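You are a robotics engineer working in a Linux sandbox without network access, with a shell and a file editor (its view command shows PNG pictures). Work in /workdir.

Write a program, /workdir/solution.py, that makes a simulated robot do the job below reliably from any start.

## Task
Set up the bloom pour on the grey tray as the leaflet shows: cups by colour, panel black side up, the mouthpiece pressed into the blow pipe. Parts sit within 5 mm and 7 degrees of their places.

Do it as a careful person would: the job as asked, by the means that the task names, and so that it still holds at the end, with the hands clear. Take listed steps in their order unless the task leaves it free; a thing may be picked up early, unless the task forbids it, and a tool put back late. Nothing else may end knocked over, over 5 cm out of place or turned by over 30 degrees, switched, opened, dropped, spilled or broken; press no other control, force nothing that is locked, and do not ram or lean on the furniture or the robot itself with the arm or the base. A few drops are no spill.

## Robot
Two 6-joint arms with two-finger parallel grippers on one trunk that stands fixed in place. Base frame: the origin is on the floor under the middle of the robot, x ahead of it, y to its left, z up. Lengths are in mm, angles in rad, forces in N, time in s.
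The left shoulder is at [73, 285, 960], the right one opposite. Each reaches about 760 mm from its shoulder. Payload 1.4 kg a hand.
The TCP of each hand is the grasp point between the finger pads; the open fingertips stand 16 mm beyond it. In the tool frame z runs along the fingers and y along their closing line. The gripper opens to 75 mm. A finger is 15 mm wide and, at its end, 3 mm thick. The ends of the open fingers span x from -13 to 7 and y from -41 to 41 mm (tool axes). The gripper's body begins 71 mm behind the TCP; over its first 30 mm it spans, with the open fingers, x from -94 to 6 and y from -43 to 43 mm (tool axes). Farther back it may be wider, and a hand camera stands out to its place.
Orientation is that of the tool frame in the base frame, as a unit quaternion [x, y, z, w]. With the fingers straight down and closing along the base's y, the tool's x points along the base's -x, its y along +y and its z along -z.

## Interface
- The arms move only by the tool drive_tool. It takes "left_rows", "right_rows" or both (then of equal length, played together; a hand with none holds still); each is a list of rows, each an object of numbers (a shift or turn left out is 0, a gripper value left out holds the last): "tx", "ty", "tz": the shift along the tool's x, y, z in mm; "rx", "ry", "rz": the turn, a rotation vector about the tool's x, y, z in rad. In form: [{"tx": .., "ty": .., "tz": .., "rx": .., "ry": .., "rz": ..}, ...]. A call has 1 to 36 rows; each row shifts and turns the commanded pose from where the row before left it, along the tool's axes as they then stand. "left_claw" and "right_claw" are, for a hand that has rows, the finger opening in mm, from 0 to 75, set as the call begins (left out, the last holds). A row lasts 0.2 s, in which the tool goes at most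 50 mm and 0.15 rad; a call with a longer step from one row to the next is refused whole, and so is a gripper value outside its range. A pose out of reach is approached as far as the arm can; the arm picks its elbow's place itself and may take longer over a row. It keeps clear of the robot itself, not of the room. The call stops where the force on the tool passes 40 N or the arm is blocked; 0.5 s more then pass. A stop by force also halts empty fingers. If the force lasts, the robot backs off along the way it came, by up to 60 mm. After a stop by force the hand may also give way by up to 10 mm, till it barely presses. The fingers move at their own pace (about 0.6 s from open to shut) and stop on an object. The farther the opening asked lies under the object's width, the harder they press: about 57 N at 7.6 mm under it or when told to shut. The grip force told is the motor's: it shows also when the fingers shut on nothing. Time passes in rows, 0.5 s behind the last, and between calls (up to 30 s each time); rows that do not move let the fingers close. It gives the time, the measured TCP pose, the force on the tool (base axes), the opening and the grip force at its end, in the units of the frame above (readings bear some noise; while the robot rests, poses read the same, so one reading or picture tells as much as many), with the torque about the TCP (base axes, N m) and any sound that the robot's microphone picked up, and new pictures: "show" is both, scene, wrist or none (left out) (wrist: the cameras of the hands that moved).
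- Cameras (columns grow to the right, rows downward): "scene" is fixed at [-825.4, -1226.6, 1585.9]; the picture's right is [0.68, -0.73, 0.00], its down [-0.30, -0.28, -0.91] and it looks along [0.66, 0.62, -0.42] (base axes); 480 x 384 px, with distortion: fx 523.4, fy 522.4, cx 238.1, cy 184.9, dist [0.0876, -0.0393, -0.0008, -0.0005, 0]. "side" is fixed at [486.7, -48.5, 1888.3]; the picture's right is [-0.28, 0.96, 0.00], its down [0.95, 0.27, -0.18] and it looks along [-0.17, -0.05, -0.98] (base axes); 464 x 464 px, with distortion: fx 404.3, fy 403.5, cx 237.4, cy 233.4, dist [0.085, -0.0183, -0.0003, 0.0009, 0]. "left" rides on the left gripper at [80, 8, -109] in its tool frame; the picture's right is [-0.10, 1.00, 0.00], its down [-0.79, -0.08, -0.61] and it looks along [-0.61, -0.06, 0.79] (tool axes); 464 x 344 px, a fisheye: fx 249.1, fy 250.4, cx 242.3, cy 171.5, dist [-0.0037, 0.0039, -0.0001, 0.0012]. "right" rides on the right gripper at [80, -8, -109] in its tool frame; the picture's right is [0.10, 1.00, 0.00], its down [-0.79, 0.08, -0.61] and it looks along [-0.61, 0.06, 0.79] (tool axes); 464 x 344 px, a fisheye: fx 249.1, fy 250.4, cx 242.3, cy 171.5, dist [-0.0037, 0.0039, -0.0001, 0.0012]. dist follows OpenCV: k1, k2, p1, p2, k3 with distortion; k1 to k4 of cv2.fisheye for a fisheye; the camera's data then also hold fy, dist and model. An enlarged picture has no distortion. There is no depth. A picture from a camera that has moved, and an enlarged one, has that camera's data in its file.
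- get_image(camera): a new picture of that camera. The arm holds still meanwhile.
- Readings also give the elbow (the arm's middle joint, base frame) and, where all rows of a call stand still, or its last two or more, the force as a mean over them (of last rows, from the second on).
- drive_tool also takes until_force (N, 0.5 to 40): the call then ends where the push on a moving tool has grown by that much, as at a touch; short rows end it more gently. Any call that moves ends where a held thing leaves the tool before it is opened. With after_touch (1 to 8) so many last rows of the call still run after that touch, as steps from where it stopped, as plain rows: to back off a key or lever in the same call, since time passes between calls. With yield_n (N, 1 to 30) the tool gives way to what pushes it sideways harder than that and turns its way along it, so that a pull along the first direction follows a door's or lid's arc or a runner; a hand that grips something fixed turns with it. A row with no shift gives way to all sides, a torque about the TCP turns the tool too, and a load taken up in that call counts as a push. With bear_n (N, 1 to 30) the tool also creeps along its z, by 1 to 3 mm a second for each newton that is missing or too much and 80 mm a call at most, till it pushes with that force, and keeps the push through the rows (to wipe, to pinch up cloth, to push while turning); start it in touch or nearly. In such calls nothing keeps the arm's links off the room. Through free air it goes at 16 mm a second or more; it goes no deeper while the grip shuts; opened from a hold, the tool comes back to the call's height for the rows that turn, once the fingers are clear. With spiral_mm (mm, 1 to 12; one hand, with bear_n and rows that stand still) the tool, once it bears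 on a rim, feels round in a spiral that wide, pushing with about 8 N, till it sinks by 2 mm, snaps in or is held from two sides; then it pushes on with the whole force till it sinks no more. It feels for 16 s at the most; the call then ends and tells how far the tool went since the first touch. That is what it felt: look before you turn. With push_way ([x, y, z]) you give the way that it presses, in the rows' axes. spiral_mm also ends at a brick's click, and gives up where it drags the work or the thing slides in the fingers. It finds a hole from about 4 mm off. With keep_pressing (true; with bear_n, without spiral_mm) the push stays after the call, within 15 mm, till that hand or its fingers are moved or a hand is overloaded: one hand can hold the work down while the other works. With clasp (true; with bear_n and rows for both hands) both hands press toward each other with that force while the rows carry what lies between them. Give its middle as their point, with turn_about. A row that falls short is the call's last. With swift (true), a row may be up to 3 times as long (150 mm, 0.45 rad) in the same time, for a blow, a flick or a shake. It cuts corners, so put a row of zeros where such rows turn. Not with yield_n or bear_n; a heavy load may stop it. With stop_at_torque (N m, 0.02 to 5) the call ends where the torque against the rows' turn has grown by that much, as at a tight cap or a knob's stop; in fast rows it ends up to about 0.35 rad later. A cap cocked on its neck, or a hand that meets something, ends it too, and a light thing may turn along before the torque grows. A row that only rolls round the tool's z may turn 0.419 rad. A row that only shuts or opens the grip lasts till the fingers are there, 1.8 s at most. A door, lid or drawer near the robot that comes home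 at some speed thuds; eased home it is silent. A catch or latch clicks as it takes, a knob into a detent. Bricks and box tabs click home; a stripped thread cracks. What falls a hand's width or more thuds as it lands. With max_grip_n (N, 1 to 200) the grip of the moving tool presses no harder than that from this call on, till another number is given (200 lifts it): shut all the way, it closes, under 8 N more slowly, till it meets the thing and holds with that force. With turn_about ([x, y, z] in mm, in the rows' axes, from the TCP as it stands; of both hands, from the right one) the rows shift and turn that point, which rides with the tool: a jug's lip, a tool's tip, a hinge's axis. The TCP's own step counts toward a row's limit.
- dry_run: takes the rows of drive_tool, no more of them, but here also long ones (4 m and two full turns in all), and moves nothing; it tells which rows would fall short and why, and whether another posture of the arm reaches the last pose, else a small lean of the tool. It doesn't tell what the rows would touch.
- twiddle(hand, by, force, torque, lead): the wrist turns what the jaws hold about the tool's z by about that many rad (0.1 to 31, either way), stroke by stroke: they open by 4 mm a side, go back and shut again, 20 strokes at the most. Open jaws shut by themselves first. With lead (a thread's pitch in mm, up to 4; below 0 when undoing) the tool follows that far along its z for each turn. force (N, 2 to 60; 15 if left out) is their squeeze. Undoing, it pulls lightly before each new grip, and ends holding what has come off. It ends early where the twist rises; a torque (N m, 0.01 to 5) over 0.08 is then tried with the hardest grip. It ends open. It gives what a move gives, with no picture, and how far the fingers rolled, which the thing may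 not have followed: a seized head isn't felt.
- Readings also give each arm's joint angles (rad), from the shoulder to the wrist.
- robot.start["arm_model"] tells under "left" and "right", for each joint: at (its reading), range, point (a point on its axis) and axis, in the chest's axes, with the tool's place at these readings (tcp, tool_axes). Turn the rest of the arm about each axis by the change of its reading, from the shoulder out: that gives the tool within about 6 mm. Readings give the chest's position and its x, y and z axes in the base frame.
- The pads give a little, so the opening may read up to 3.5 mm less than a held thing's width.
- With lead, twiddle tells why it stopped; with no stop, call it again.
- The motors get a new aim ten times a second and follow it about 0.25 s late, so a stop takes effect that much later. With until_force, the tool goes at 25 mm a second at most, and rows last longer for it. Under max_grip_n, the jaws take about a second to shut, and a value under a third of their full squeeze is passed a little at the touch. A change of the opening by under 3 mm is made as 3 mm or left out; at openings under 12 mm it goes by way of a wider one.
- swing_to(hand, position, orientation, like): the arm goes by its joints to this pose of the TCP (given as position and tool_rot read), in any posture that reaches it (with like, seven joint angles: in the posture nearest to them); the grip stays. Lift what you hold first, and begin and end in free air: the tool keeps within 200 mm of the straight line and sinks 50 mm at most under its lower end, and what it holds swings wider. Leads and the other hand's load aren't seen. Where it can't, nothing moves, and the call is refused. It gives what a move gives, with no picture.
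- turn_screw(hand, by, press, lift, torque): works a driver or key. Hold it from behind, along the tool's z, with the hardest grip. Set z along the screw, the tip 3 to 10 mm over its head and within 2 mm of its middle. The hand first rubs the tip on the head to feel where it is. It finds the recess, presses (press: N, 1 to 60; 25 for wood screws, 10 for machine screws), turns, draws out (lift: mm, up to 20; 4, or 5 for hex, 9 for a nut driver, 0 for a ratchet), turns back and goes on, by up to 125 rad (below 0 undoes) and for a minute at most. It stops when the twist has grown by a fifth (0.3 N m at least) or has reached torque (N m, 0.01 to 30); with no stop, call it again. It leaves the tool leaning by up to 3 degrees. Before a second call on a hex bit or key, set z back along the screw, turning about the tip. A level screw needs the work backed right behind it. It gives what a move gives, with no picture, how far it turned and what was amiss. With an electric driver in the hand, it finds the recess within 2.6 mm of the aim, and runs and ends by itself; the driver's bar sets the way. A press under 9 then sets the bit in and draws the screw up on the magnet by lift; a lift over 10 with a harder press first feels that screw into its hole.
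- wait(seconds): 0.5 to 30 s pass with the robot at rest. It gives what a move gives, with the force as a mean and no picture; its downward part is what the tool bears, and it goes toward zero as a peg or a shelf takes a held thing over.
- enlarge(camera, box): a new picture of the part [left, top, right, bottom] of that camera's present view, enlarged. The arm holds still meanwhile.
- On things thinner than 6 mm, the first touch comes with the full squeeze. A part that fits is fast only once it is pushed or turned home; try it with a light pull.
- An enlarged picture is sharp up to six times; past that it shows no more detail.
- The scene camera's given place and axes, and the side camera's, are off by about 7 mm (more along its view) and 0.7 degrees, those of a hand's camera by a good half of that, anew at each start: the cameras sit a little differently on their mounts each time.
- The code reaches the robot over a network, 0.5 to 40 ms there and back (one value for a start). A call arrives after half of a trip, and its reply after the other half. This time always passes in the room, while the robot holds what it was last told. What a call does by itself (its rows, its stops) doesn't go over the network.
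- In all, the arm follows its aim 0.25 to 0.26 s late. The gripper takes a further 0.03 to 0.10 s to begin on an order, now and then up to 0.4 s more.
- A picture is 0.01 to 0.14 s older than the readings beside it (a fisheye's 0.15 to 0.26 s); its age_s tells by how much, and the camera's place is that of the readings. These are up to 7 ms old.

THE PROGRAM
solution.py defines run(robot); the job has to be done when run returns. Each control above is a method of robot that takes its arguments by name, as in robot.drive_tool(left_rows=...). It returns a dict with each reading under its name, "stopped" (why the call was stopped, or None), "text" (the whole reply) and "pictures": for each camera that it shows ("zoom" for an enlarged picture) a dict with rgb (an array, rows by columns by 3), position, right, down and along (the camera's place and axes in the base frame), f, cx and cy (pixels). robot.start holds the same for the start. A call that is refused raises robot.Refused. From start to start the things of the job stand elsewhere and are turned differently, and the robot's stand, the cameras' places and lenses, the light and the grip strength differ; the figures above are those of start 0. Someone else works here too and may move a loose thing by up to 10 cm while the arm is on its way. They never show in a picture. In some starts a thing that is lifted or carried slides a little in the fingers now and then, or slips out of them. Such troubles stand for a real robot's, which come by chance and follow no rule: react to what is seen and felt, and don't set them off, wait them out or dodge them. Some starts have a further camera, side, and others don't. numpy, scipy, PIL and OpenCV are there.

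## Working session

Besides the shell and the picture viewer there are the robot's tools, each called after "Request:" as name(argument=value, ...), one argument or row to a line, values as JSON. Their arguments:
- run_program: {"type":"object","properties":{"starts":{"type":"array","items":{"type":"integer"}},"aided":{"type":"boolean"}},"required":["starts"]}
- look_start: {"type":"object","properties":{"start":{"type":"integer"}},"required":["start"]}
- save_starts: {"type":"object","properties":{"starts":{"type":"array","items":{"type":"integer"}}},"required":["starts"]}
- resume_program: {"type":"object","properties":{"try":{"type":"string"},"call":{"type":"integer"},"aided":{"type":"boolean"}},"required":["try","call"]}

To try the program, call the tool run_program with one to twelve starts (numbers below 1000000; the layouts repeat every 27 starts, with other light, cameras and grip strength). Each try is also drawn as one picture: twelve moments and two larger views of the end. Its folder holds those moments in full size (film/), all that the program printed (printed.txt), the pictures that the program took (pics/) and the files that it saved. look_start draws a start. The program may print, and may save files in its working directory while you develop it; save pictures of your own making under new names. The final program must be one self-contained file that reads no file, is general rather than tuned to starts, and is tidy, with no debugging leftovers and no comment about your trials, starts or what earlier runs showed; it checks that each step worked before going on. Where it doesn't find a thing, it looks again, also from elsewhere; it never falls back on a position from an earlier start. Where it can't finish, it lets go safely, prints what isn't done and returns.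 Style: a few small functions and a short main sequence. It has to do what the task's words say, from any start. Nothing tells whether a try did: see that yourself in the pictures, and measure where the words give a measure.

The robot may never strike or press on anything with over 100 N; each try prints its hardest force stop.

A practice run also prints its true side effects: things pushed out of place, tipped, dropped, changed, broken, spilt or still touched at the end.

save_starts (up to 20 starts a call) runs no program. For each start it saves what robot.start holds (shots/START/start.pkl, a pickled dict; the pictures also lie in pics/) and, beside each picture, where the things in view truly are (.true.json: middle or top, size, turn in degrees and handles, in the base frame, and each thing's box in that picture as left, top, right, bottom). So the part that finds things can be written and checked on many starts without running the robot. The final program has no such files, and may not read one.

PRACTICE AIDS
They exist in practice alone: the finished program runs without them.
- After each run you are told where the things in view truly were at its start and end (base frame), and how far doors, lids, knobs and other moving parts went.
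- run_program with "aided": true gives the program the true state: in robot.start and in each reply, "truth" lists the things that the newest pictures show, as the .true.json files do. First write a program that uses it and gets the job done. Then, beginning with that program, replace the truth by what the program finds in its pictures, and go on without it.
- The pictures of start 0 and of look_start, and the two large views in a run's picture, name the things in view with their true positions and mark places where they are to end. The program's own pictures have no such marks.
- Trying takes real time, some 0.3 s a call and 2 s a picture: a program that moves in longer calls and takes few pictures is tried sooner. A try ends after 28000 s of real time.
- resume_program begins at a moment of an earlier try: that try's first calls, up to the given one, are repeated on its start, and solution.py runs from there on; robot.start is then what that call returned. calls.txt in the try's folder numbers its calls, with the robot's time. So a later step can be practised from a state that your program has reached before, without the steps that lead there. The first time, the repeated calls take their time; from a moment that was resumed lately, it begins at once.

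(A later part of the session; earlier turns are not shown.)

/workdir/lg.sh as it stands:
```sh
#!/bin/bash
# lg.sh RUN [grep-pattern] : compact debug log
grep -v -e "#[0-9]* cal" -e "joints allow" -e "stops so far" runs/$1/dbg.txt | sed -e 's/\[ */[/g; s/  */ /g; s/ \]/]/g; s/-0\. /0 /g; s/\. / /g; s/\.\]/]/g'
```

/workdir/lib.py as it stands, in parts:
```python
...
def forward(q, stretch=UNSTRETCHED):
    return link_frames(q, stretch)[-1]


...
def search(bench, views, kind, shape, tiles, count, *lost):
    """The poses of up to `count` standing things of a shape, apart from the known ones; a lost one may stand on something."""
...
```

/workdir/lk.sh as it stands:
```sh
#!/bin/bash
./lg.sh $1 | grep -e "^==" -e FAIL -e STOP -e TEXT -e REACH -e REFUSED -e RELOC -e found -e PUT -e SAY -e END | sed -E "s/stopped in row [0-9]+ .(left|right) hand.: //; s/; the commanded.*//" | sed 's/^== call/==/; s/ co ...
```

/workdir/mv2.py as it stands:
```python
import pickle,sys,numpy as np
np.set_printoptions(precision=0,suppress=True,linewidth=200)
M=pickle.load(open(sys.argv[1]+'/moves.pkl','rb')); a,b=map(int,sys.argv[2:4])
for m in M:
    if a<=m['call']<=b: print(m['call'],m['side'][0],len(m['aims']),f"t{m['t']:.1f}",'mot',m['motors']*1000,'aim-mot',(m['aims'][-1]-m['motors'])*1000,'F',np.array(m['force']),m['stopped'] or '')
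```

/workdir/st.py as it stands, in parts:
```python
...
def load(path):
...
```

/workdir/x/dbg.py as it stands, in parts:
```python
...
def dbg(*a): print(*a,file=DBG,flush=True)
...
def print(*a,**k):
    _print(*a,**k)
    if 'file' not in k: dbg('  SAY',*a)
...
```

Request:
resume_program(
  try="075_start41",
  call=122,
  aided=false,
)

```text
start 41: the program ran to its end; ended at 503 s after 344 calls; force stops 0; side effects: none; picture: runs/076_start41/film.png
truly, at the start (base frame, mm): stand pot middle [542.0, 387.0, 759.0], turned -130.0 degrees; stand pot middle [542.0, 512.0, 759.0], turned 180.0 degrees; primed oval panel middle [367.0, 452.0, 787.0], turned -90.0 degrees; mixing stick middle [583.0, -45.0, 794.0], turned 0.0 degrees; lidded black paint cup middle [392.0, -158.0, 754.0], turned -90.0 degrees; lidded white paint cup middle [307.0, -250.0, 754.0], turned 138.0 degrees; stand pot middle [487.0, -150.0, 759.0], turned -80.0 degrees; lidded pink paint cup middle [317.0, -158.0, 754.0], turned -90.0 degrees; mixing stick middle [583.0, -168.0, 794.0], turned 0.0 degrees; mixing stick middle [583.0, -86.0, 794.0], turned 0.0 degrees; lidded yellow paint cup middle [317.0, -78.0, 754.0], turned -90.0 degrees; mixing stick middle [583.0, -209.0, 794.0], turned 0.0 degrees; lidded purple paint cup middle [392.0, -78.0, 754.0], turned -90.0 degrees; activator bottle middle [421.0, -260.0, 771.0], turned -168.0 degrees; short blow pipe middle [477.0, -245.0, 802.0], turned 180.0 degrees; mixing stick middle [583.0, -127.0, 794.0], turned 0.0 degrees
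truly, at the end (base frame, mm): stand pot middle [542.0, 387.0, 759.0], turned -130.0 degrees; stand pot middle [542.0, 512.0, 759.0], turned 180.0 degrees; primed oval panel middle [367.0, 452.0, 787.0], turned -90.0 degrees; mixing stick middle [583.0, -45.0, 794.0], turned 0.0 degrees; lidded black paint cup middle [555.0, 274.0, 759.0], turned -88.0 degrees; lidded white paint cup middle [554.0, 209.0, 759.0], turned -90.0 degrees; stand pot middle [487.0, -150.0, 759.0], turned -80.0 degrees; lidded pink paint cup middle [554.0, 83.0, 759.0], turned -90.0 degrees; mixing stick middle [583.0, -168.0, 794.0], turned 0.0 degrees; mixing stick middle [583.0, -86.0, 794.0], turned 0.0 degrees; lidded yellow paint cup middle [554.0, 20.0, 759.0], turned -90.0 degrees; mixing stick middle [583.0, -209.0, 794.0], turned 0.0 degrees; lidded purple paint cup middle [554.0, 148.0, 759.0], turned -90.0 degrees; activator bottle middle [421.0, -260.0, 771.0], turned -168.0 degrees; short blow pipe middle [477.0, -245.0, 802.0], turned 180.0 degrees; mixing stick middle [583.0, -127.0, 794.0], turned 0.0 degrees
things have been moved near the black cup
real 326 cpu 12 rss 257
```

```bash
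cd /workdir && ./lk.sh 076_start41 900; grep -v "creep\|grip\|took" runs/076_start41/dbg.txt | cut -c1-130 | head -40
```

```text
== 122 t85 left black cup [-50.2 -304.8] -> [112 126 5] c11 y-29 p30 h 52; RELOCATE yellow cup; found yellow cup [-51.5 -215.3 -0.6]; SAY things have been moved near the black cup;
== 135 t110 left yellow cup [-51.5 -215.3] -> [112 -126 5] c11 y-41 p30 h 52; P [0.8 0.2];
== 213 t163 left black cup [-49.8 -305.6] -> [112 126 5] c11 y-44 p30 h 52; P [1.3 1.9];
== 285 t207 left pink cup [-125 -304.9] -> [112 -63 5] c12 y-75 p30 h 52; P [0.6 0.3];
== 368 t259 left white cup [-134.8 -396.6] -> [112 63 5] c13 y-71 p40 h 52; P [0.8 0.4]; SAY real 326 cpu 12 rss 257;

== call 122 t85 left black cup [ -50.2 -304.8] -> [112. 126.   5.] cost 11 yaw -29 pitch 30 h 52
  #1 cal l 79/0.88 [ 0.1  0.3  0.3  0.  -0.   0. ]
  #1 cal2 l 611/0.83 [-1.3 -1.1  0.3 -0.3  0.  -0. ]
  #1 refit black cup 300/0.79 [-0.   0.   0.  -0.  -0.  -0.2] -> [ -49.8 -305.6   -0. ] yaw 1 lean 0.2 
  #2 cal l 372/0.90 [-0.4 -2.4 -2.1 -0.4  0.3 -0.1]
  RELOCATE yellow cup
  #3 cal r 497/0.87 [-1.4 -0.4 -0.7 -0.1  0.1  0.1]
  #3 refit yellow cup 13/0.08 [-4.9 -1.5 -0.4  0.  -0.  -0. ] -> [-125.1 -225.1   -0.5] yaw 1 lean 0.0 
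  #4 cal r 480/0.88 [-1.6 -0.3  0.3  0.1  0.2 -0.1]
  #4 refit yellow cup 14/0.05 [-1.   0.6 -0.1 -0.  -0.   0. ] -> [-125.1 -225.1   -0.5] yaw 1 lean 0.0 
  #4 refit yellow cup 271/0.87 [ 0.  -0.  -0.2 -0.   0.   0.7] -> [ -51.5 -215.3   -0.6] yaw 4 lean 0.1 
  found yellow cup [ -51.5 -215.3   -0.6]
  SAY things have been moved near the black cup
== call 135 t110 left yellow cup [ -51.5 -215.3] -> [ 112. -126.    5.] cost 11 yaw -41 pitch 30 h 52
  #6 cal l 164/0.89 [-0.3 -0.8 -0.3 -0.1  0.  -0. ]
  #6 cal2 l 715/0.85 [-0.6 -0.6 -0.2 -0.2  0.1  0. ]
  #6 refit yellow cup 296/0.78 [-0.  0.  0.  0. -0.  0.] -> [ -51.5 -215.6    0.1] yaw 5 lean 0.1 
  #7 cal l 76/0.71 [-0.1  2.2  0.9  0.2 -0.   0.1]
  #7 cal2 l 792/0.84 [-0.5  0.1 -1.8 -0.4 -0.   0.3]
  #9 cal l 165/0.86 [ 0.8 -1.4  0.8 -0.2 -0.1 -0.1]
  #9 cal2 l 666/0.81 [-0.8 -0.5 -0.7 -0.2 -0.   0.1]
  #9 refit yellow cup 305/0.80 [ 0. -0. -0.  0. -0.  0.] -> [ -51.6 -215.6   -0.1] yaw 5 lean 0.0 
  #10 refit yellow cup 179/0.94 [ 0. -0. -0.  0.  0.  0.] -> [ -52.1 -215.4   -0.8] yaw 5 lean 0.0 
  #12 cal l 167/0.74 [ 1.7 -1.1 -0.4 -0.1 -0.3 -0. ]
  #12 cal2 l 434/0.81 [ 0.3 -0.8 -0.5 -0.  -0.1  0. ]
  #12 hold 271/0.75 [-0.3  0.1 -0.7 -0.3 -0.   0.2] 
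  #14 cal l 141/0.66 [ 0.5  0.6  0.3  0.  -0.1  0. ]
  #14 cal2 l 423/0.81 [ 0.1 -0.   0.1 -0.  -0.1 -0.1]
  #14 hold 298/0.83 [ 0.  -0.1  0.1 -0.   0.   0. ] 
  #16 cal l 175/0.72 [ 0.8  0.   0.3 -0.  -0.1  0. ]
  #16 cal2 l 554/0.83 [-0.1 -0.2 -0.5 -0.1 -0.1  0. ]
  #16 refit yellow cup 246/0.77 [-0.   0.   0.   0.   0.   0.2] -> [ 111.3 -126.2    5.3] yaw 0 lean 0.2 
  PUT yellow cup misfit [0.8 0.2]
== call 213 t163 left black cup [ -49.8 -305.6] -> [112. 126.   5.] cost 11 yaw -44 pitch 30 h 52
  #18 cal l 27/1.00 [ 0.3  0.1  0.4 -0.  -0.1  0. ]
  #18 cal2 l 614/0.75 [-0.2 -0.6 -0.2 -0.1  0.  -0. ]
  #18 refit black cup 304/0.80 [ 0. -0. -0. -0.  0. -0.] -> [ -49.5 -305.7   -0.5] yaw -0 lean 0.2 
  #19 refit black cup 173/0.91 [-0.   0.   0.  -0.  -0.   2.1] -> [ -49.5 -305.9   -0.2] yaw -2 lean 0.3 
  #21 cal l 292/0.58 [-0.6  0.9  0.6  0.  -0.  -0.1]
  #21 hold 293/0.81 [ 0.2  0.  -0.2 -0.1 -0.  -0.4] 
```

```bash
cd /workdir && python build.py && cat build.py && cat src/a_geometry.py src/b_shapes.py
```

```text
import glob,sys
src='\n\n'.join(open(f).read().rstrip()+'\n' for f in sorted(glob.glob('src/[a-z]_*.py')))
open('lib.py','w').write(src)
open('solution.py','w').write((src+'\n\n'+''.join(open(f).read() for f in sys.argv[1:])).rstrip()+'\n')
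"""Sets up the bloom pour on the grey tray, in the order of the leaflet.

All places are in the tray's frame: origin on the board under the tray's middle, x towards
the row of rings, z up; lengths in mm. The hands' cameras find the tray and the parts by
fitting their outlines to the pictures, and every picture also corrects the arm's model.
"""
import contextlib
import copy
import itertools
from dataclasses import dataclass

import cv2
import numpy as np
from scipy.optimize import linear_sum_assignment
from scipy.sparse import csr_array
from scipy.sparse.csgraph import dijkstra
from scipy.spatial import ConvexHull, KDTree
from scipy.spatial.transform import Rotation


class Trouble(Exception):
    """A step did not work out."""


class NoWay(Trouble):
    """An arm cannot get there."""


class Lost(Exception):
    """A part is out of the robot's power."""


# ---------------------------------------------------------------- poses and the arm's joints

X, Y, Z = np.eye(3)
JOINT_LOW = np.array([-2.5, -1.536, 0.035, -1.536, -1.535, -2.059])
JOINT_HIGH = np.array([2.5, 2.059, 3.054, 1.536, 1.535, 2.059])
SHOULDER, UPPER_ARM, FOREARM, WRIST, HAND = 20.0, 264.0, (-60.0, 0.0, 245.0), 74.0, (44.0, 0.0, 166.3)
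UNSTRETCHED = np.zeros(2)


def shift(offset):
    offset = np.asarray(offset, float)
    pose = np.broadcast_to(np.eye(4), offset.shape[:-1] + (4, 4)).copy()
    pose[..., :3, 3] = offset
    return pose


def turn(axis, angle):
    """A turn about the x, y or z axis (0, 1, 2)."""
    pose = shift(np.zeros(np.shape(angle) + (3,)))
    i, j = (axis + 1) % 3, (axis + 2) % 3
    pose[..., i, i] = pose[..., j, j] = np.cos(angle)
    pose[..., j, i], pose[..., i, j] = np.sin(angle), -np.sin(angle)
    return pose


def moved_by(step):
    """The pose of a shift followed by a rotation vector."""
    step = np.asarray(step, float)
    pose = shift(step[..., :3])
    turns = Rotation.from_rotvec(step[..., 3:].reshape(-1, 3)).as_matrix()
    pose[..., :3, :3] = turns.reshape(step.shape[:-1] + (3, 3))
    return pose


def step_between(a, b):
    """The shift and rotation vector that lead from pose a to pose b, in a's axes."""
    pose = inverse(a) @ b
    turns = Rotation.from_matrix(pose[..., :3, :3].reshape(-1, 3, 3)).as_rotvec()
    return np.concatenate([pose[..., :3, 3], turns.reshape(pose.shape[:-2] + (3,))], -1)


def way_length(a, b):
    """The length (mm) of the way between two poses, or of the arc that their turn gives the hand."""
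    step = step_between(a, b)
    return max(np.linalg.norm(step[:3]), 280 * np.linalg.norm(step[3:]))


def apart(a, b):
    return np.linalg.norm((a - b)[:3, 3])


def inverse(pose):
    return np.linalg.inv(pose)


def carry(pose, points):
    return np.asarray(points, float) @ np.swapaxes(pose[..., :3, :3], -1, -2) + pose[..., None, :3, 3]


def between(a, b, shares):
    """Poses along the straight way from a to b."""
    return a @ moved_by(np.multiply.outer(shares, step_between(a, b)))


def raised(pose, height):
    return shift(height * Z) @ pose


def unit(v):
    return v / (np.linalg.norm(v, axis=-1, keepdims=True) + 1e-12)


def heading(pose):
    return np.arctan2(pose[1, 0], pose[0, 0])


def lean(pose):
    return np.arccos(np.clip(pose[2, 2], -1, 1))


def upright(pose):
    return shift(pose[:3, 3]) @ turn(2, heading(pose))


def pointing(yaw, pitch):
    """Fingers down, then pitched away from the hand's camera, then yawed."""
    return turn(2, yaw) @ turn(1, np.pi - np.asarray(pitch))


def link_frames(q, stretch=UNSTRETCHED):
    """Forearm, wrist link and tool in the arm's own frame; `stretch` lengthens the two long links."""
    upper = turn(2, q[..., 0]) @ shift(SHOULDER * X) @ turn(1, q[..., 1])
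    fore = upper @ shift((UPPER_ARM + stretch[..., :1]) * Z) @ turn(1, q[..., 2])
    wrist = fore @ shift(FOREARM + stretch[..., 1:] * Z) @ turn(1, q[..., 3])
    tool = wrist @ shift(WRIST * Z) @ turn(0, q[..., 4]) @ turn(2, q[..., 5]) @ shift(HAND)
    return fore, wrist, tool


def forward(q, stretch=UNSTRETCHED):
    return link_frames(q, stretch)[-1]


def backward(tool, stretch=UNSTRETCHED):
    """The joint angles for a tool pose in the arm's own frame; out of reach, the arm is straight."""
    centre = (tool @ shift(-np.array(HAND)))[..., :3, 3]
    swing = np.arctan2(centre[..., 1], centre[..., 0])
    flat = turn(2, -swing) @ tool
    pitch = np.arctan2(flat[..., 0, 2], flat[..., 2, 2]) % (2 * np.pi)
    side = -np.arcsin(np.clip(flat[..., 1, 2], -1, 1))
    out = np.hypot(centre[..., 0], centre[..., 1]) - SHOULDER - WRIST * np.sin(pitch)
    up = centre[..., 2] - WRIST * np.cos(pitch)
    upper, length = UPPER_ARM + stretch[0], FOREARM[2] + stretch[1]
    fore = np.hypot(FOREARM[0], length)
    bend = np.arccos(np.clip((out ** 2 + up ** 2 - upper ** 2 - fore ** 2) / (2 * upper * fore), -1, 1))
    shoulder = np.arctan2(out, up) - np.arctan2(fore * np.sin(bend), upper + fore * np.cos(bend))
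    elbow = bend + np.arctan2(-FOREARM[0], length)
    rest = turn(0, -side) @ turn(1, -pitch) @ flat
    roll = np.arctan2(rest[..., 1, 0], rest[..., 0, 0])
    return np.stack([swing, shoulder, elbow, pitch - shoulder - elbow, side, roll], -1)


def overreach(q):
    """How far (rad) the elbow is into the last part of its straightening, where the arm settles slowly."""
    return np.maximum(0, 0.72 - q[..., 2])


def joint_room(q):
    """How far (rad) the joints are from their limits and from a straight elbow."""
    return np.minimum(np.minimum(q - JOINT_LOW, JOINT_HIGH - q).min(-1), (q[..., 2] - 0.42) / 2)


# ---------------------------------------------------------------- shapes of the tray, the parts and the hand

POINT, ALONG, OUTWARD, TONE = (slice(k, k + 3) for k in (0, 3, 6, 9))

# A tone weighs the step in red, green and blue from the outside of an edge to its inside.
LIGHT, DARK, ANY = np.full(3, 1 / 3), np.full(3, -1 / 3), np.zeros(3)
TEAL, GREY, BLACK = (-1.0, 0.2, 0.2), (-0.6, 0.0, 0.8), (-0.8, -0.2, 0.3)
PAINTS = {"yellow": (0.4, 0.4, -0.8), "pink": (0.65, -0.95, 0.0), "purple": (0.0, -0.95, 0.65),
          "white": LIGHT, "black": DARK}


def edge_rows(points, along, outward, tone):
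    return np.concatenate([np.broadcast_to(part, np.shape(points)) for part in (points, along, outward, tone)], -1)


def placed(edges, pose):
    turned = [edges[:, part] @ np.swapaxes(pose[..., :3, :3], -1, -2) for part in (ALONG, OUTWARD)]
    return edge_rows(carry(pose, edges[:, POINT]), *turned, edges[:, TONE])


def spokes(count):
    angles = np.arange(count) * 2 * np.pi / count
    return np.stack([np.cos(angles), np.sin(angles), 0 * angles], 1)


def box(low, high):
    return np.array(list(itertools.product(*zip(low, high))), float)


def lathe(*profile):
    """The corners of a turned body; the profile lists (radius, height)."""
    count = 24 if max(radius for radius, _ in profile) < 16 else 48
    return np.vstack([radius * spokes(count) + height * Z for radius, height in profile])


class Solid:
    """A convex body, given by its corners and the planes of its faces."""

    def __init__(self, corners, planes=None):
        self.corners = corners
        self.planes = np.unique(ConvexHull(corners).equations.round(4), axis=0) if planes is None else planes
        self.low, self.high = corners.min(0), corners.max(0)
        self.ball = np.r_[self.low + self.high, np.linalg.norm(self.high - self.low)] / 2

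    def at(self, pose):
        return Solid(carry(pose, self.corners), self.planes @ inverse(pose))

    def distance(self, points):
        return (points @ self.planes[:, :3].T + self.planes[:, 3]).max(-1)


class Shape:
    """Convex solids, and the edges that a camera sees of them, each with its expected tone."""

    def __init__(self):
        self.solids, self.parts = [], []

    def outline(self, eye):
        return np.vstack([np.zeros((0, 12))] + [part(eye) for part in self.parts])

    def at(self, pose):
        return [solid.at(pose) for solid in self.solids]

    def add(self, shape, pose=np.eye(4)):
        self.solids.extend(shape.at(pose))
        self.parts.append(lambda eye: placed(shape.outline(inverse(pose)[:3] @ np.r_[eye, 1]), pose))
        return self

    def body(self, corners, tone=None):
        """A solid, and with a tone also its silhouette."""
        self.solids.append(Solid(corners))
        if tone is None:
            return self
        hull, edges, faces = ConvexHull(corners), [], []
        for (one, k), other in np.ndenumerate(hull.neighbors):
            normals = hull.equations[[one, other], :3]
            if one < other and normals[0] @ normals[1] < 0.99999:
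                start, end = corners[np.delete(hull.simplices[one], k)]
                count = int(np.linalg.norm(end - start) / 3) + 1
                points = start + (np.arange(count)[:, None] + 0.5) / count * (end - start)
                edges.append(edge_rows(points, unit(end - start), unit(normals.sum(0)), tone))
                faces += [hull.equations[[one, other]]] * count
        edges, faces = np.vstack(edges), np.array(faces)
        self.parts.append(lambda eye: edges[(faces @ np.r_[eye, 1]).prod(1) < 0])
        return self

    def line(self, start, end, outward, tone, step=2.5):
        start, end = np.array(start, float), np.array(end, float)
        count = int(np.linalg.norm(end - start) / step) + 2
        edges = edge_rows(start + np.linspace(0.08, 0.92, count)[:, None] * (end - start), unit(end - start), outward, tone)
        self.parts.append(lambda eye: edges)
        return self

    def circle(self, radius, z, tone, hole=False, keep=None):
        """`keep(eye, points, spokes)` picks the arcs that show from the eye."""
        out = spokes(int(np.clip(2.2 * radius, 24, 64)))
        points = radius * out + z * Z
        edges = edge_rows(points, np.cross(Z, out), -out if hole else out, tone)
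        self.parts.append(lambda eye: edges if keep is None else edges[keep(eye, points, out)])
        return self

    def band(self, radius, z, tone):
        """The upper edge of a coloured band round a wall."""
        out = spokes(48)
        edges = edge_rows(radius * out + z * Z, np.cross(Z, out), Z, tone)
        self.parts.append(lambda eye: edges[(unit(eye - edges[:, POINT]) * out).sum(1) > 0.25])
        return self

    def face(self, shape, z):
        """Edges on a level face, which tell nothing when it is seen edge-on."""
        self.parts.append(lambda eye: shape.outline(eye)[:None if unit(eye - z * Z)[2] > 0.15 else 0])
        return self


def near_side(eye, points, out):
    return ((eye - points) * out).sum(1) > 0


def far_side(eye, points, out):
    return ~near_side(eye, points, out)


def seen_through(radius, z):
    def keep(eye, points, _):
        crossing = points + (eye - points) * ((z - points[:, 2:]) / (eye[2] - points[:, 2:]))
        return np.linalg.norm(crossing[:, :2], axis=1) < radius
    return keep


def ring(outer, bore, top, tone):
    shape = Shape().circle(outer, top, tone, keep=far_side).circle(outer, FLOOR, tone, keep=near_side)
    shape.circle(bore, top, tone, True, seen_through(bore, FLOOR))
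    return shape.circle(bore, FLOOR, tone, True, seen_through(bore, top))


FLOOR, RIM = 5.0, 12.0
RINGS = {paint: (112.0, 63.0 * k, FLOOR) for k, paint in enumerate(PAINTS, -2)}
BOTTLE_RING, SOCKET, PANEL_PLACE = (35.0, 128.0, FLOOR), (35.0, -132.0, FLOOR), (-50.0, 0.0, FLOOR + 60)
DISCS = [(6.0, 0.0, FLOOR), (-82.0, -54.0, FLOOR), (-82.0, 54.0, FLOOR)]


def tray_shape():
    """The marks on the tray, and as a second shape its raised parts, which the hand keeps off."""
    marks, raised_parts = Shape(), Shape()
    holders = [(at, 27.8, 22.1, 20.0, PAINTS[paint]) for paint, at in RINGS.items()]
    for (x, y, _), outer, bore, top, tone in holders + [(BOTTLE_RING, 20.8, 15.0, 21.5, TEAL)]:
        marks.add(ring(outer, bore, top, tone), shift((x, y, 0)))
        raised_parts.add(Shape().body(lathe((outer, 0), (outer, top))), shift((x, y, 0)))
    socket = Shape().body(lathe((15, 0), (15, 39.7))).circle(15, 39.7, LIGHT, keep=far_side)
    socket.circle(7.6, 37.5, LIGHT, True)
    for shape in (marks, raised_parts):
        shape.add(socket, shift(SOCKET))
    for at in DISCS:
        marks.add(Shape().circle(30.4, 9.4, LIGHT), shift(at))
        raised_parts.add(Shape().body(lathe((35, 0), (31, 9.4))), shift(at))
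    for out in (1, -1):
        x, y = 150.4 * out, 165.4 * out
        marks.line((x, -y, RIM), (x, y, RIM), out * X, GREY, 12).line((-x, y, RIM), (x, y, RIM), out * Y, GREY, 12)
        raised_parts.body(box((x, -y, 0), (x - 8 * out, y, RIM))).body(box((-x, y, 0), (x, y - 8 * out, RIM)))
    return marks, raised_parts


def cup_shape(paint=None, slot=False):
    """A lidded cup; its slot runs along y."""
    shape = Shape().body(lathe((19.0, 0.4), (24.5, 46)), ANY).body(lathe((25.3, 46), (25.3, 50)))
    shape.circle(25.3, 50, LIGHT if paint is None else ANY, keep=far_side)
    top = Shape().circle(25.3, 50, LIGHT, keep=near_side) if paint is None else Shape()
    if paint not in (None, "white"):
        top.circle(18.9, 50, PAINTS[paint])
        shape.band(23.3, 36, PAINTS[paint])
    return shape.face(top.add(slot_shape()) if slot else top, 50)


def slot_shape():
    shape = Shape()
    for sign in (-1, 1):
        shape.line((2.9 * sign, -12, 50), (2.9 * sign, 12, 50), sign * X, ANY, 1.2)
        shape.line((-2.9, 12 * sign, 50), (2.9, 12 * sign, 50), sign * Y, ANY)
    return shape


def bottle_shape():
    shape = Shape().body(lathe((14, 0), (14, 52), (8, 59.5)), ANY)
    return shape.body(lathe((8, 59.5), (8, 72), (3, 84)), ANY)


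def pot_shape():
    shape = Shape().body(lathe((47.2, 0.5), (47.2, 2)), LIGHT).body(lathe((42.3, 2), (42.3, 7), (39.6, 11)))
    shape.body(lathe((39.6, 11), (34.2, 45.6)), DARK).body(lathe((34.2, 45.6), (32.3, 53.5)), LIGHT)
    return shape.body(lathe((29.5, 53.5), (27.8, 60.3))).circle(28, 60, LIGHT, keep=far_side)


def panel_shape():
    return Shape().body(np.vstack([spokes(120) * (74.5, 109.5, 1) + z * Z for z in (1, 5)]), BLACK)


def stick_shape():
    """A flat stick, wide along x."""
    end = 9 * spokes(16)[:9, [0, 2, 1]]
    rim = np.vstack([9 * Z - end, 121 * Z + end])
    return Shape().body(np.vstack([rim - Y, rim + Y]), ANY)


def stick_holder_shape():
    shape = Shape().body(box((-19, -13, 0), (19, 13, 30)), ANY)
    for out in (1, -1):
        x, y = 19 * out, 13 * out
        shape.line((x, -y, 30), (x, y, 30), out * X, ANY).line((-x, y, 30), (x, y, 30), out * Y, ANY)
    return shape


def pipe_shape():
    shape = Shape().body(lathe((5.5, 0), (10.2, 130)), ANY).body(lathe((11.5, 130), (11.5, 146)), ANY)
    return shape.circle(11.5, 146, LIGHT).circle(6.4, 143.5, LIGHT, True)


def mouthpiece_shape():
    return Shape().body(lathe((5.8, 0), (5.8, 86)), ANY).circle(5.8, 86, LIGHT).circle(4.2, 86, LIGHT, True)


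FINGER_HEIGHTS, FINGER_THICKNESS = (-60, -50, -11, 16), (24, 23.7, 7.4, 2.6)
CAMERA_BALLS = [(x, 0, -118, 12) for x in (0, 20, 40, 60)] + [(88, y, -118, 17) for y in (-8, 8)]


def finger_back(z):
    return -7 - 0.673 * (16 - z)


def gripper_shape(gap):
    """The gripper as its own camera sees it, in the tool's frame."""
    shape = Shape().body(box((-94, -45, -101), (8, 45, -55)))
    for sign in (-1, 1):
        def point(x, depth, z):
            return x, sign * (gap / 2 + 0.3 + depth), z
        for part in (slice(0, 3), slice(2, 4)):
            levels = zip(FINGER_HEIGHTS[part], FINGER_THICKNESS[part])
            shape.body(np.array([point(x, depth, z) for z, thick in levels for x in (7, finger_back(z)) for depth in (0, thick)]))
        shape.line(point(7, 2.6, 16), point(7, 7.4, -11), sign * Y, DARK).line(point(7, 7.4, -11), point(7, 23.7, -50), sign * Y, DARK)
        shape.line(point(-7, 0, 16), point(finger_back(-40), 0, -40), -X, DARK)
        shape.line(point(7, 0, 16), point(7, 2, 16), Z, DARK, 1.0)
    return shape


def gripper_balls(gap):
    """Balls (x, y, z, radius) that fill the gripper, its camera and its motor, in the tool's frame."""
    balls = []
    for z in (14.7, 10, 5, 0, -5, -11, -18, -26, -35, -44, -52):
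        radius = np.interp(z, FINGER_HEIGHTS, FINGER_THICKNESS) / 2
        count = int((7 - finger_back(z)) / max(6, 1.6 * radius)) + 1
        balls += [(x, sign * (gap / 2 + radius), z, radius)
                  for x in np.linspace(7 - radius, finger_back(z) + radius, count) for sign in (-1, 1)]
    balls += [(x, y, z, 13) for x in (-83, -63, -44, -24, -4) for y in (-32, -11, 11, 32) for z in (-70, -88)]
    balls += [(-44, 0, z, 30) for z in (-110, -130, -150, -170)]
    return np.array(balls + CAMERA_BALLS)


def arm_balls(root, angles, gap):
    """Centres and radii of balls that fill the forearm, the wrist link and the gripper."""
    forearm = np.array([(-60, 0, z, 34) for z in range(45, 246, 40)])
    wrist = np.array([(0, 0, 37, 30), (0, 0, 74, 32), (-48, 0, 74, 36), (-66, 0, 74, 36)])
    groups = [forearm, wrist, gripper_balls(gap)]
    centres = [carry(root @ link, group[:, :3]) for link, group in zip(link_frames(angles), groups)]
    return np.concatenate(centres, -2), np.vstack(groups)[:, 3]
```

```bash
cd /workdir && ./lk.sh 075_start33 3000 | cut -c1-330; python -m pyflakes solution.py 2>&1 | head; awk 'length>135' solution.py | wc -l; wc solution.py
```

```text
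== 34 t153 left purple cup [-50.1 -225.1] -> [112 0 5] c10 y-44 p20 h 52; P [1.4 0.2];
== 120 t303 left yellow cup [-125 -225.1] -> [112 -126 5] c11 y-60 p30 h 52; STOP 146 the held thing left the tool; SAY the left arm was stopped: the held thing left the tool; RELOCATE yellow cup; found yellow cup [-61.9 -192.6 -0.2];
== 155 t381 left yellow cup [-61.9 -192.6] -> [112 -126 5] c11 y-47 p30 h 52; P [0.9 0.3];
== 231 t486 left black cup [-50 -304.7] -> [112 126 5] c12 y-59 p30 h 52; P [0.9 0.6];
== 299 t568 left white cup [-148.6 -368.6] -> [112 63 5] c14 y-104 p40 h 52; P [1.4 0.3];
== 416 t687 right pink cup [-136.8 -296.9] -> [112 -63 5] c15 y-49 p40 h 52; P [1.4 2.3];
== 496 t779 right bottle [-19.8 -384.6] -> [35 128 5] c22 y2 p50 h 42; P [1.5 0.1];
== 586 t866 left pot [99.9 240.3] -> [6 0 5] c14 y59 p0 h 56; RELOCATE pot; found pot [55.7 277.8 1.1]; SAY things have been moved near the pot;
== 596 t886 left pot [55.7 277.8] -> [6 0 5] c14 y15 p0 h 56; STOP 625 the held thing left the tool; P [1.3 0.1];
== 680 t971 right pot [42.7 -275.9] -> [-82 -54 5] c14 y119 p0 h 56; P [0.3 0.1];
== 770 t1064 left pot [79.8 380.6] -> [-82 54 5] c21 y74 p40 h 54; SAY the left arm was stopped: held up in a narrow place; RELOCATE pot; found pot [67.4 299.9 0.6];
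== 820 t1125 left pot [67.4 299.9] -> [-82 54 5] c14 y17 p0 h 56; P [1.5 0.1];
== 906 t1201 right panel [-75.1 305.1] -> [-50 0 65] c18 y-27 p75 h 3; P [1 0.4];
== 990 t1282 left stick [139.1 -192.2] -> [112.6 126.7 8.1] c24 y-0 p60 h 119; RELOCATE stick; found stick [115.5 127.7 7.9]; P [3.9 6.7];
== 1078 t1387 right stick [139.1 -233] -> [139.8 -192.1 -1.3] c13 y0 p40 h 119; creep 6mm n7 FAIL [0.4 0.3 0.4] w1.4 f9 ; P [1.7 0.5];
== 1182 t1519 left stick [140.5 -191.9] -> [112.9 62.1 7.7] c21 y-0 p60 h 119; P [0.3 0.2];
== 1269 t1608 right stick [138.8 -314.6] -> [113.1 -0.6 7.7] c25 y-0 p70 h 119; P [2.1 0.8];
== 1379 t1708 right stick [138.8 -274.2] -> [111.8 -64.4 7.9] c17 y-0 p60 h 88; creep 10mm n14 FAIL [4.1 2.8 12.3] w6.0 f8 ; P [1.7 4.8];
== 1513 t1829 right stick [138.9 -355.5] -> [111.1 -125.5 8.1] c19 y0 p50 h 100; P [0.8 4.3];
== 1625 t1934 right pipe [34.5 -391.3] -> [35 -132 5] c11 y-2 p20 h 137; P [1.3 0.4];
== 1714 t2003 right mouthpiece [108.9 -399.4] -> [35.9 -132.1 132.7] c12 y-81 p40 h 62; TEXT 1793 heard: snap; P [1.5 1.4]; SAY The bloom pour is set up.; SAY real 2107 cpu 124 rss 914;

python3.13: No module named pyflakes
3
 1977 11467 93378 solution.py
```

```bash
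cd /workdir && cat > ch.py <<'E'
import pickle,sys,glob
from lib import *
for f in sorted(glob.glob('runs/07[456]*/moves.pkl')):
    M=pickle.load(open(f,'rb')); out=[]
    for i,m in enumerate(M):
        if ('cup' in m['held'] or 'bottle' in m['held']) and len(m['aims'])>8:
            P=forward(m['aims'])[:,:3,3]; d=np.r_[0,np.cumsum(np.linalg.norm(np.diff(P[:,:2],axis=0),axis=1))]; z=P[:,2]-P[0,2]
            out.append(f"{m['held'][:3]}:{z[d<150].max():.0f}/{z.max():.0f}"+('!' if m['stopped'] else ''))
    print(f.split('/')[1],' '.join(out))
E
python ch.py; grep -h -B12 -A6 "STOP 146" runs/075_start33/dbg.txt | cut -c1-150; python mv2.py runs/075_start33 144 148 | cut -c1-150; grep -l "left the tool" runs/*/dbg.txt | wc -l; for f in $(grep -l "left the tool" runs/0[4-7]*/dbg.txt); do awk -v f=$f '/^== call/{l=$5" "$6" "$7} /STOP.*left the tool/{print f, l}' $f; done | sort | uniq -c | cut -c1-100
```

```text
074_start14 yel:12/33 bla:105/167 pur:34/34 pin:0/9 whi:0/36 bot:13/17 bot:0/0
074_start16 pur:0/0 yel:14/19 pin:0/14 bla:7/35 whi:0/0 whi:0/21 bot:0/0
074_start19 pur:24/49 yel:34/48 bla:24/70 pin:13/19 pin:0/0 whi:0/1 whi:13/14 bot:50/62
075_start29 yel:36/41 pur:0/0 bla:20/20 whi:34/34 whi:0/0 pin:0/0 pin:19/33 bot:70/70
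075_start33 pur:26/26 yel:11/22! yel:10/10 bla:6/44 whi:61/61 pin:26/53 bot:10/52
075_start37 pur:68/68 yel:26/43 bla:20/20 whi:72/72 whi:0/0 pin:29/29 bot:36/36
075_start41 pur:0/0 bla:21/47
076_start41 yel:20/20 bla:2/34 pin:0/13 whi:2/18
== call 120 t303 left yellow cup [-125.  -225.1] -> [ 112. -126.    5.] cost 11 yaw -60 pitch 30 h 52
  grip 68 -> 67.8 0.1N z 290.3
  #26 cal l 44/1.00 [-0.1  1.2 -0.2  0.1  0.   0. ]
  #26 cal2 l 681/0.88 [-0.7 -0.1  0.7 -0.2 -0.  -0.1]
  #26 refit yellow cup 311/0.82 [-0.1  0.1  0.1 -0.   0.   0. ] -> [-125.3 -225.2    0.8] yaw 0 lean 0.2 
  creep 4mm n1  [ 0.2 -0.6  1.3] w0.6 f2 
  creep 41mm n8  [-0.4  0.7 -0.4] w3.7 f6 
  #27 refit yellow cup 176/0.92 [-0.  0.  0. -0. -0. -0.] -> [-126.1 -224.4    0.9] yaw -0 lean 0.3 
  creep 1mm n1  [ 0.6 -0.8 -0.7] w0.6 f6 
  grip 0 -> 48.4 15.4N z 51.9
  took 48.4 15.4N z 52
  creep 35mm n7  [-0.2  1.3 -0.5] w4.0 f4 
   STOP 146 stopped in row 6 (left hand): the held thing left the tool; the commanded pose is now the measured one
  SAY the left arm was stopped: stopped in row 6 (left hand): the held thing left the tool; the commanded pose is now the measured one
  grip 68 -> 68.4 0.0N z 120.7
  RELOCATE yellow cup
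  #28 cal r 283/0.85 [-0.6  0.9  0.4  0.1  0.   0.1]
  #28 refit yellow cup 13/0.07 [-0.   0.8 -0.1 -0.  -0.   0. ] -> [-125.  -225.1   -0.4] yaw -0 lean 0.0 
  #28 refit yellow cup 46/0.33 [-4.7 -1.3 -0.6 -0.  -0.1 -3.9] -> [ 112. -126.    5.] yaw 0 lean 0.0 
144 l 3 t198.3 mot [-1066.   667.  1644.   187.    11.   -28.] aim-mot [  0. -31. -21.  15.   0.   0.] F [ 0. -0. -3.] 
145 l 3 t199.8 mot [-1066.   656.  1639.   211.    11.   -28.] aim-mot [  0. -31. -21.   9.   0.   0.] F [-0. -0. -4.] 
146 l 15 t202.6 mot [-759.  672. 1466.  379.  135.  194.] aim-mot [ 197.  413. -596.  237.  129.  229.] F [ 0. -1. -0.] stopped in row 6 (left hand): 
147 l 2 t203.3 mot [-759.  672. 1466.  379.  135.  194.] aim-mot [0. 0. 0. 0. 0. 0.] F [ 0. -1.  0.] 
148 l 2 t204.1 mot [-759.  672. 1466.  379.  135.  194.] aim-mot [0. 0. 0. 0. 0. 0.] F [ 0. -0.  1.] 
55
      1 runs/044_start0/dbg.txt right black cup
      1 runs/044_start7/dbg.txt right pot [
      3 runs/045_start2/dbg.txt 
     18 runs/045_start3/dbg.txt 
     14 runs/045_start7/dbg.txt 
      2 runs/045_start9/dbg.txt 
      4 runs/046_start0/dbg.txt 
      8 runs/046_start3/dbg.txt 
      9 runs/046_start7/dbg.txt 
      1 runs/046_start8/dbg.txt 
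      2 runs/047_start13/dbg.txt left pot [
      1 runs/047_start4/dbg.txt left pot [100.3
      2 runs/047_start4/dbg.txt right pot [
      1 runs/047_start7/dbg.txt left pot [
      1 runs/047_start7/dbg.txt left pot [100.
      1 runs/047_start7/dbg.txt right pot [
      8 runs/048_start0/dbg.txt 
     16 runs/048_start13/dbg.txt 
      8 runs/048_start2/dbg.txt 
      4 runs/048_start7/dbg.txt 
     27 runs/049_start0/dbg.txt 
     35 runs/049_start13/dbg.txt 
     37 runs/049_start2/dbg.txt 
     26 runs/049_start5/dbg.txt 
      1 runs/050_start0/dbg.txt left pot [129.5
      1 runs/050_start13/dbg.txt left pot [
      1 runs/050_start13/dbg.txt right pot [
      6 runs/051_start0/dbg.txt 
      3 runs/051_start13/dbg.txt 
      1 runs/052_start0/dbg.txt 
      1 runs/053_start0/dbg.txt 
      1 runs/056_start0/dbg.txt 
      1 runs/057_start0/dbg.txt 
      2 runs/058_start0/dbg.txt 
      1 runs/059_start0/dbg.txt 
      1 runs/060_start0/dbg.txt 
      2 runs/063_start0/dbg.txt left pot [129.5
      1 runs/063_start2/dbg.txt left pot [
      7 runs/064_start0/dbg.txt left pot [129.5
      4 runs/064_start13/dbg.txt left pot [
      4 runs/064_start2/dbg.txt left pot [
      3 runs/064_start5/dbg.txt left pot [
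      1 runs/066_start13/dbg.txt right pot [
      1 runs/066_start14/dbg.txt right pot [
      1 runs/072_start5/dbg.txt 
      1 runs/073_start14/dbg.txt 
      1 runs/074_start10/dbg.txt left pot [114.3
      1 runs/074_start16/dbg.txt left pot [100.
      1 runs/074_start19/dbg.txt left white cup
      1 runs/075_start33/dbg.txt left pot [
      1 runs/075_start33/dbg.txt left yellow cup
```

```bash
cd /workdir && grep -h -B6 -A14 "left the tool" runs/074_start19/dbg.txt | cut -c1-140; echo; grep -h -B5 -A12 "left the tool" runs/044_start0/dbg.txt | cut -c1-140; echo; for f in runs/07[45]*/dbg.txt; do echo $f $(awk '/^== call/{l=$6" "$7} / hold /{ if (l ~ /cup|bottle/) {s=$0; gsub(/[\[\]]/," ",s); split(s,a," "); if (a[4]^2+a[6]^2>6) print l, a[4], a[6], a[8], ";"} }' $f); done
```

```text
  creep 8mm n2  [ 1.5 -1.3  2.7] w1.8 f3 
  creep 43mm n7  [-1.3 -0.9  0. ] w1.6 f3 
  #75 refit white cup 116/0.90 [-0.  -0.1 -0.1 -0.   0.  -0.1] -> [-13.6 -74.2   3.5] yaw 122 lean 0.3 ERR[-0.5 -1.3 -1.5]
  creep 1mm n2  [-0.1 -0.3  0.6] w1.8 f5 
  grip 0 -> 48.6 18.6N z 56.1
  took 48.6 18.6N z 56
   STOP 440 stopped in row 2 (left hand): the held thing left the tool; the commanded pose is now the measured one
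  creep 35mm n7 FAIL [ 0.1 -0.3 -2.3] w2.8 f1 
  grip 68 -> 68.2 0.1N z 88.9
  creep 1mm n1  [ 0.2 -0.7  0.3] w0.6 f7 
  creep 22mm n4  [-1.4  1.6 -3.9] w2.3 f4 
  #77 cal l 375/0.77 [-0.3 -1.4 -0.4 -0.1 -0.1 -0.1]
  #77 refit white cup 207/0.84 [ 0.   0.   0.1 -0.  -0.   0. ] -> [-17.2 -65.2   5.3] yaw 123 lean 0.4 ERR[-0.1  0.6  0.3]
  SAY the white cup was not lifted
== call 452 t685 left white cup [-17.2 -65.2] -> [112.  63.   5.] cost 8 yaw -147 pitch 0 h 52
  grip 68 -> 68.2 0.1N z 288.0
  #79 cal l 269/0.91 [-2.2 -2.2 -0.4 -0.1  0.1  0. ]
  #79 refit white cup 198/0.79 [-0.   0.  -0.1  0.   0.   0. ] -> [-17.  -66.1   4.8] yaw 122 lean 0.3 ERR[ 0.2 -0.3 -0.2]
  creep 9mm n3  [ 1.6 -0.4  0.8] w1.5 f2 
  creep 41mm n7  [-0.6 -0.7 -0. ] w1.9 f2 
  #80 refit white cup 115/0.90 [ 0. -0.  0.  0. -0. -0.] -> [-17.2 -67.9   5.2] yaw 122 lean 0.2 ERR[-0.  -2.   0.2]

  creep 40mm n7  [-1.8 -0.2 -0.6] w1.9 f4
  #41 refit black cup 172/0.90 [ 0.   0.   0.   0.  -0.   0.1] -> [ -49.4 -304.4    0.3] yaw 0 lean 0.2 ERR[0.9 0.5 0.3]
  creep 3mm n3  [-0.6  0.5  0.3] w2.3 f3
  grip 0 -> 48.7 16.4N z 52.4
  took 48.7 16.4N z 52
   STOP 198 stopped in row 2 (right hand): the held thing left the tool; the commanded pose is now the measured one
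  creep 23mm n5 FAIL [ 0.7 -0.4 -0.8] w1.9 f2
  creep 22mm n9 FAIL [ 1.6  0.3 14.2] w1.3 f19
  grip 68 -> 67.9 0.2N z 67.7
  creep 16mm n4  [-1.  -0.2 -1.2] w1.5 f4
  creep 23mm n5  [-0.5  0.1 -0.4] w2.6 f4
== call 221 t522 right black cup [ -49.4 -304.4] -> [112. 126.   5.] cost 14 yaw 75 pitch 30 h 52
  grip 68 -> 67.9 0.0N z 291.7
  #43 cal r 256/0.71 [-0.7  0.5  0.1  0.1  0.1  0. ]
  #43 cal2 r 718/0.70 [-0.3 -0.9 -0.1 -0.1  0.1 -0. ]
  #43 refit black cup 301/0.79 [-0.  -0.  -0.  -0.   0.   2.8] -> [ -42.2 -304.2   -0.4] yaw 5 lean 0.3 ERR[ 0.3 -0.3 -0.4]
  creep 10mm n4  [-0.6 -0.7  0.1] w1.0 f4
  creep 40mm n7  [ 0.6 -0.5 -0.3] w1.3 f3

runs/074_start10/dbg.txt
runs/074_start14/dbg.txt
runs/074_start16/dbg.txt
runs/074_start19/dbg.txt pink cup 1.2 3.2 -0. ;
runs/075_start29/dbg.txt
runs/075_start33/dbg.txt bottle [ 5.4 6.4 0.6 ;
runs/075_start37/dbg.txt
runs/075_start41/dbg.txt
```

```bash
cd /workdir && python - <<'E'
import glob,re
for f in sorted(glob.glob('runs/0[4-7]*/dbg.txt')):
    last=''; out=[]; n=0
    for l in open(f):
        if l.startswith('== call'):
            last=' '.join(l.split()[5:7]).split('[')[0].strip()[:9]; first=True; n+=1
        m=re.search(r' hold (\d+)/([\d.]+) \[(.*?)\]',l)
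        if m and last and 'panel' not in last:
            s=[float(x) for x in m[3].split()]
            if (s[0]**2+s[2]**2)**.5>4 and float(m[2])>.5: out.append(f"{last}({s[0]:.0f},{s[2]:.0f})")
        if 'left the tool' in l and 'STOP' in l and last and 'pot' not in last: out.append(last+' OUT')
    if out and n>5: print(f.split('/')[1],n,' '.join(out)[:150])
E
```

```text
044_start0 18 black cup OUT
044_start7 17 bottle(-8,-6)
047_start13 10 yellow cu(5,-0)
074_start19 23 white cup OUT
075_start33 21 yellow cu OUT bottle(5,6)
075_start37 21 pot(-3,6)
```

```bash
cd /workdir && cat lr.py; cat mc.py; grep -n "POT_HULL\|POT.lift" src/*.py | cut -c1-160
```

```text
from mc import *
import lib
def job(n):
    b,rng=fresh(n,0); out=[]
    for kind,places in leaflet_steps(b)[:2]:
        for p in places:
            t=[t for t in b.all(kind) if t.place is None and t.paint==p.paint][0]; t.put(p.pose); t.place=p
    def bring(b,leg):
        h,t=leg.hand,leg.thing; h.angles=h.angles_for(raised(leg.rest@leg.take,35)); h.held,h.hold=t,inverse(leg.grasp); h.reply=dict(h.reply); h.reply[h.side+'_finger_gap']=64
        t0=time.time(); w=b.low_route(h,raised(leg.place.pose@leg.leave,26)); dt=time.time()-t0
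        out.append(f"{t.pose[:2,3].round()}>{leg.place.pose[:2,3]} {desc(leg)} "+(f"n{len(w[0])} min{w[1].min():.1f} narrow{(w[1]<11).sum()} t{dt:.1f}" if w else 'HIGH'))
        h.held=None; park(h); t.put(leg.place.pose); t.place=leg.place; return True
    lib.bring=bring; lib.fill(b,*leaflet_steps(b)[2]); print(n,*out,sep=' | ',flush=True)
for n in sys.argv[1:]: job(int(n))
from lay import *
import sys
from pl import desc
def fresh(n,seed):
    b=fake(n); rng=np.random.default_rng(seed+100*n)
    for h in b.hands: h.errors[ZEROS]=np.radians(rng.normal(0,(.4,.6,.6,1.5,1.6,2.2))); h.errors[PLACE]+=rng.normal(0,3,3); park(h)
    for t in b.things: b.homes[t.kind].append(t.pose)
    return b,rng
def sim(b,p,rng):
    h,t=p.hand,p.thing; k=t.kind; s=''
    if not any(b.route(h,h.pose,t.pose@p.come@shift(-k.back*Z),k.opening) for _ in range(3)): s+='!ROUTE1'
    T=p.place.pose@turn(2,heading(p.leave@inverse(p.grasp)))
    t.put(T@moved_by(rng.normal(0,(.6,.6,0,0,0,.012)))); t.place=p.place
    if not any(b.route(h,p.place.pose@p.go@shift(-k.back*Z),h.pose,k.release) for _ in range(3)): s+='!ROUTE3'
    return s
def job(n,seed,only):
    b,rng=fresh(n,seed); t0=time.time(); out=[]
    for kind,places in leaflet_steps(b):
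        if only and kind.name not in only:
            for p in places:
                t=[t for t in b.all(kind) if t.place is None and t.paint==p.paint][0]; t.put(p.pose); t.place=p
            continue
        s=[]
        def bring(b,leg): s.append((f'{leg.thing.pose[1,3]:.0f}>{leg.place.pose[1,3]:.0f}:' if kind is STICK else '')+desc(leg)+sim(b,leg,rng)); return True
        lib.bring=bring
        try: lib.fill(b,kind,places)
        except Trouble as e: s.append(f'NONE {e}')
        out.append(kind.name+' '+' '.join(s))
    print(n,seed,OFFS[n%27],f't{time.time()-t0:.0f}',' | '.join(out),flush=True)
import lib
if __name__=='__main__':
    for n in sys.argv[3:]:
        for seed in range(int(sys.argv[2])): job(int(n),seed,None if sys.argv[1]=='all' else sys.argv[1])
src/e_bench.py:92:POT_HULL = np.vstack([np.interp(z, (0, 11, 60), (47, 40, 31)) * spokes(28) + z * Z for z in range(0, 61, 6)])
src/e_bench.py:274:        poses[:, :3, 3] += cells + POT.lift * Z - (poses @ hand.hold)[:, :3, 3]
src/e_bench.py:275:        obstacles, hull = self.obstacles(hand, hand.held), carry(hand.hold, POT_HULL)
```

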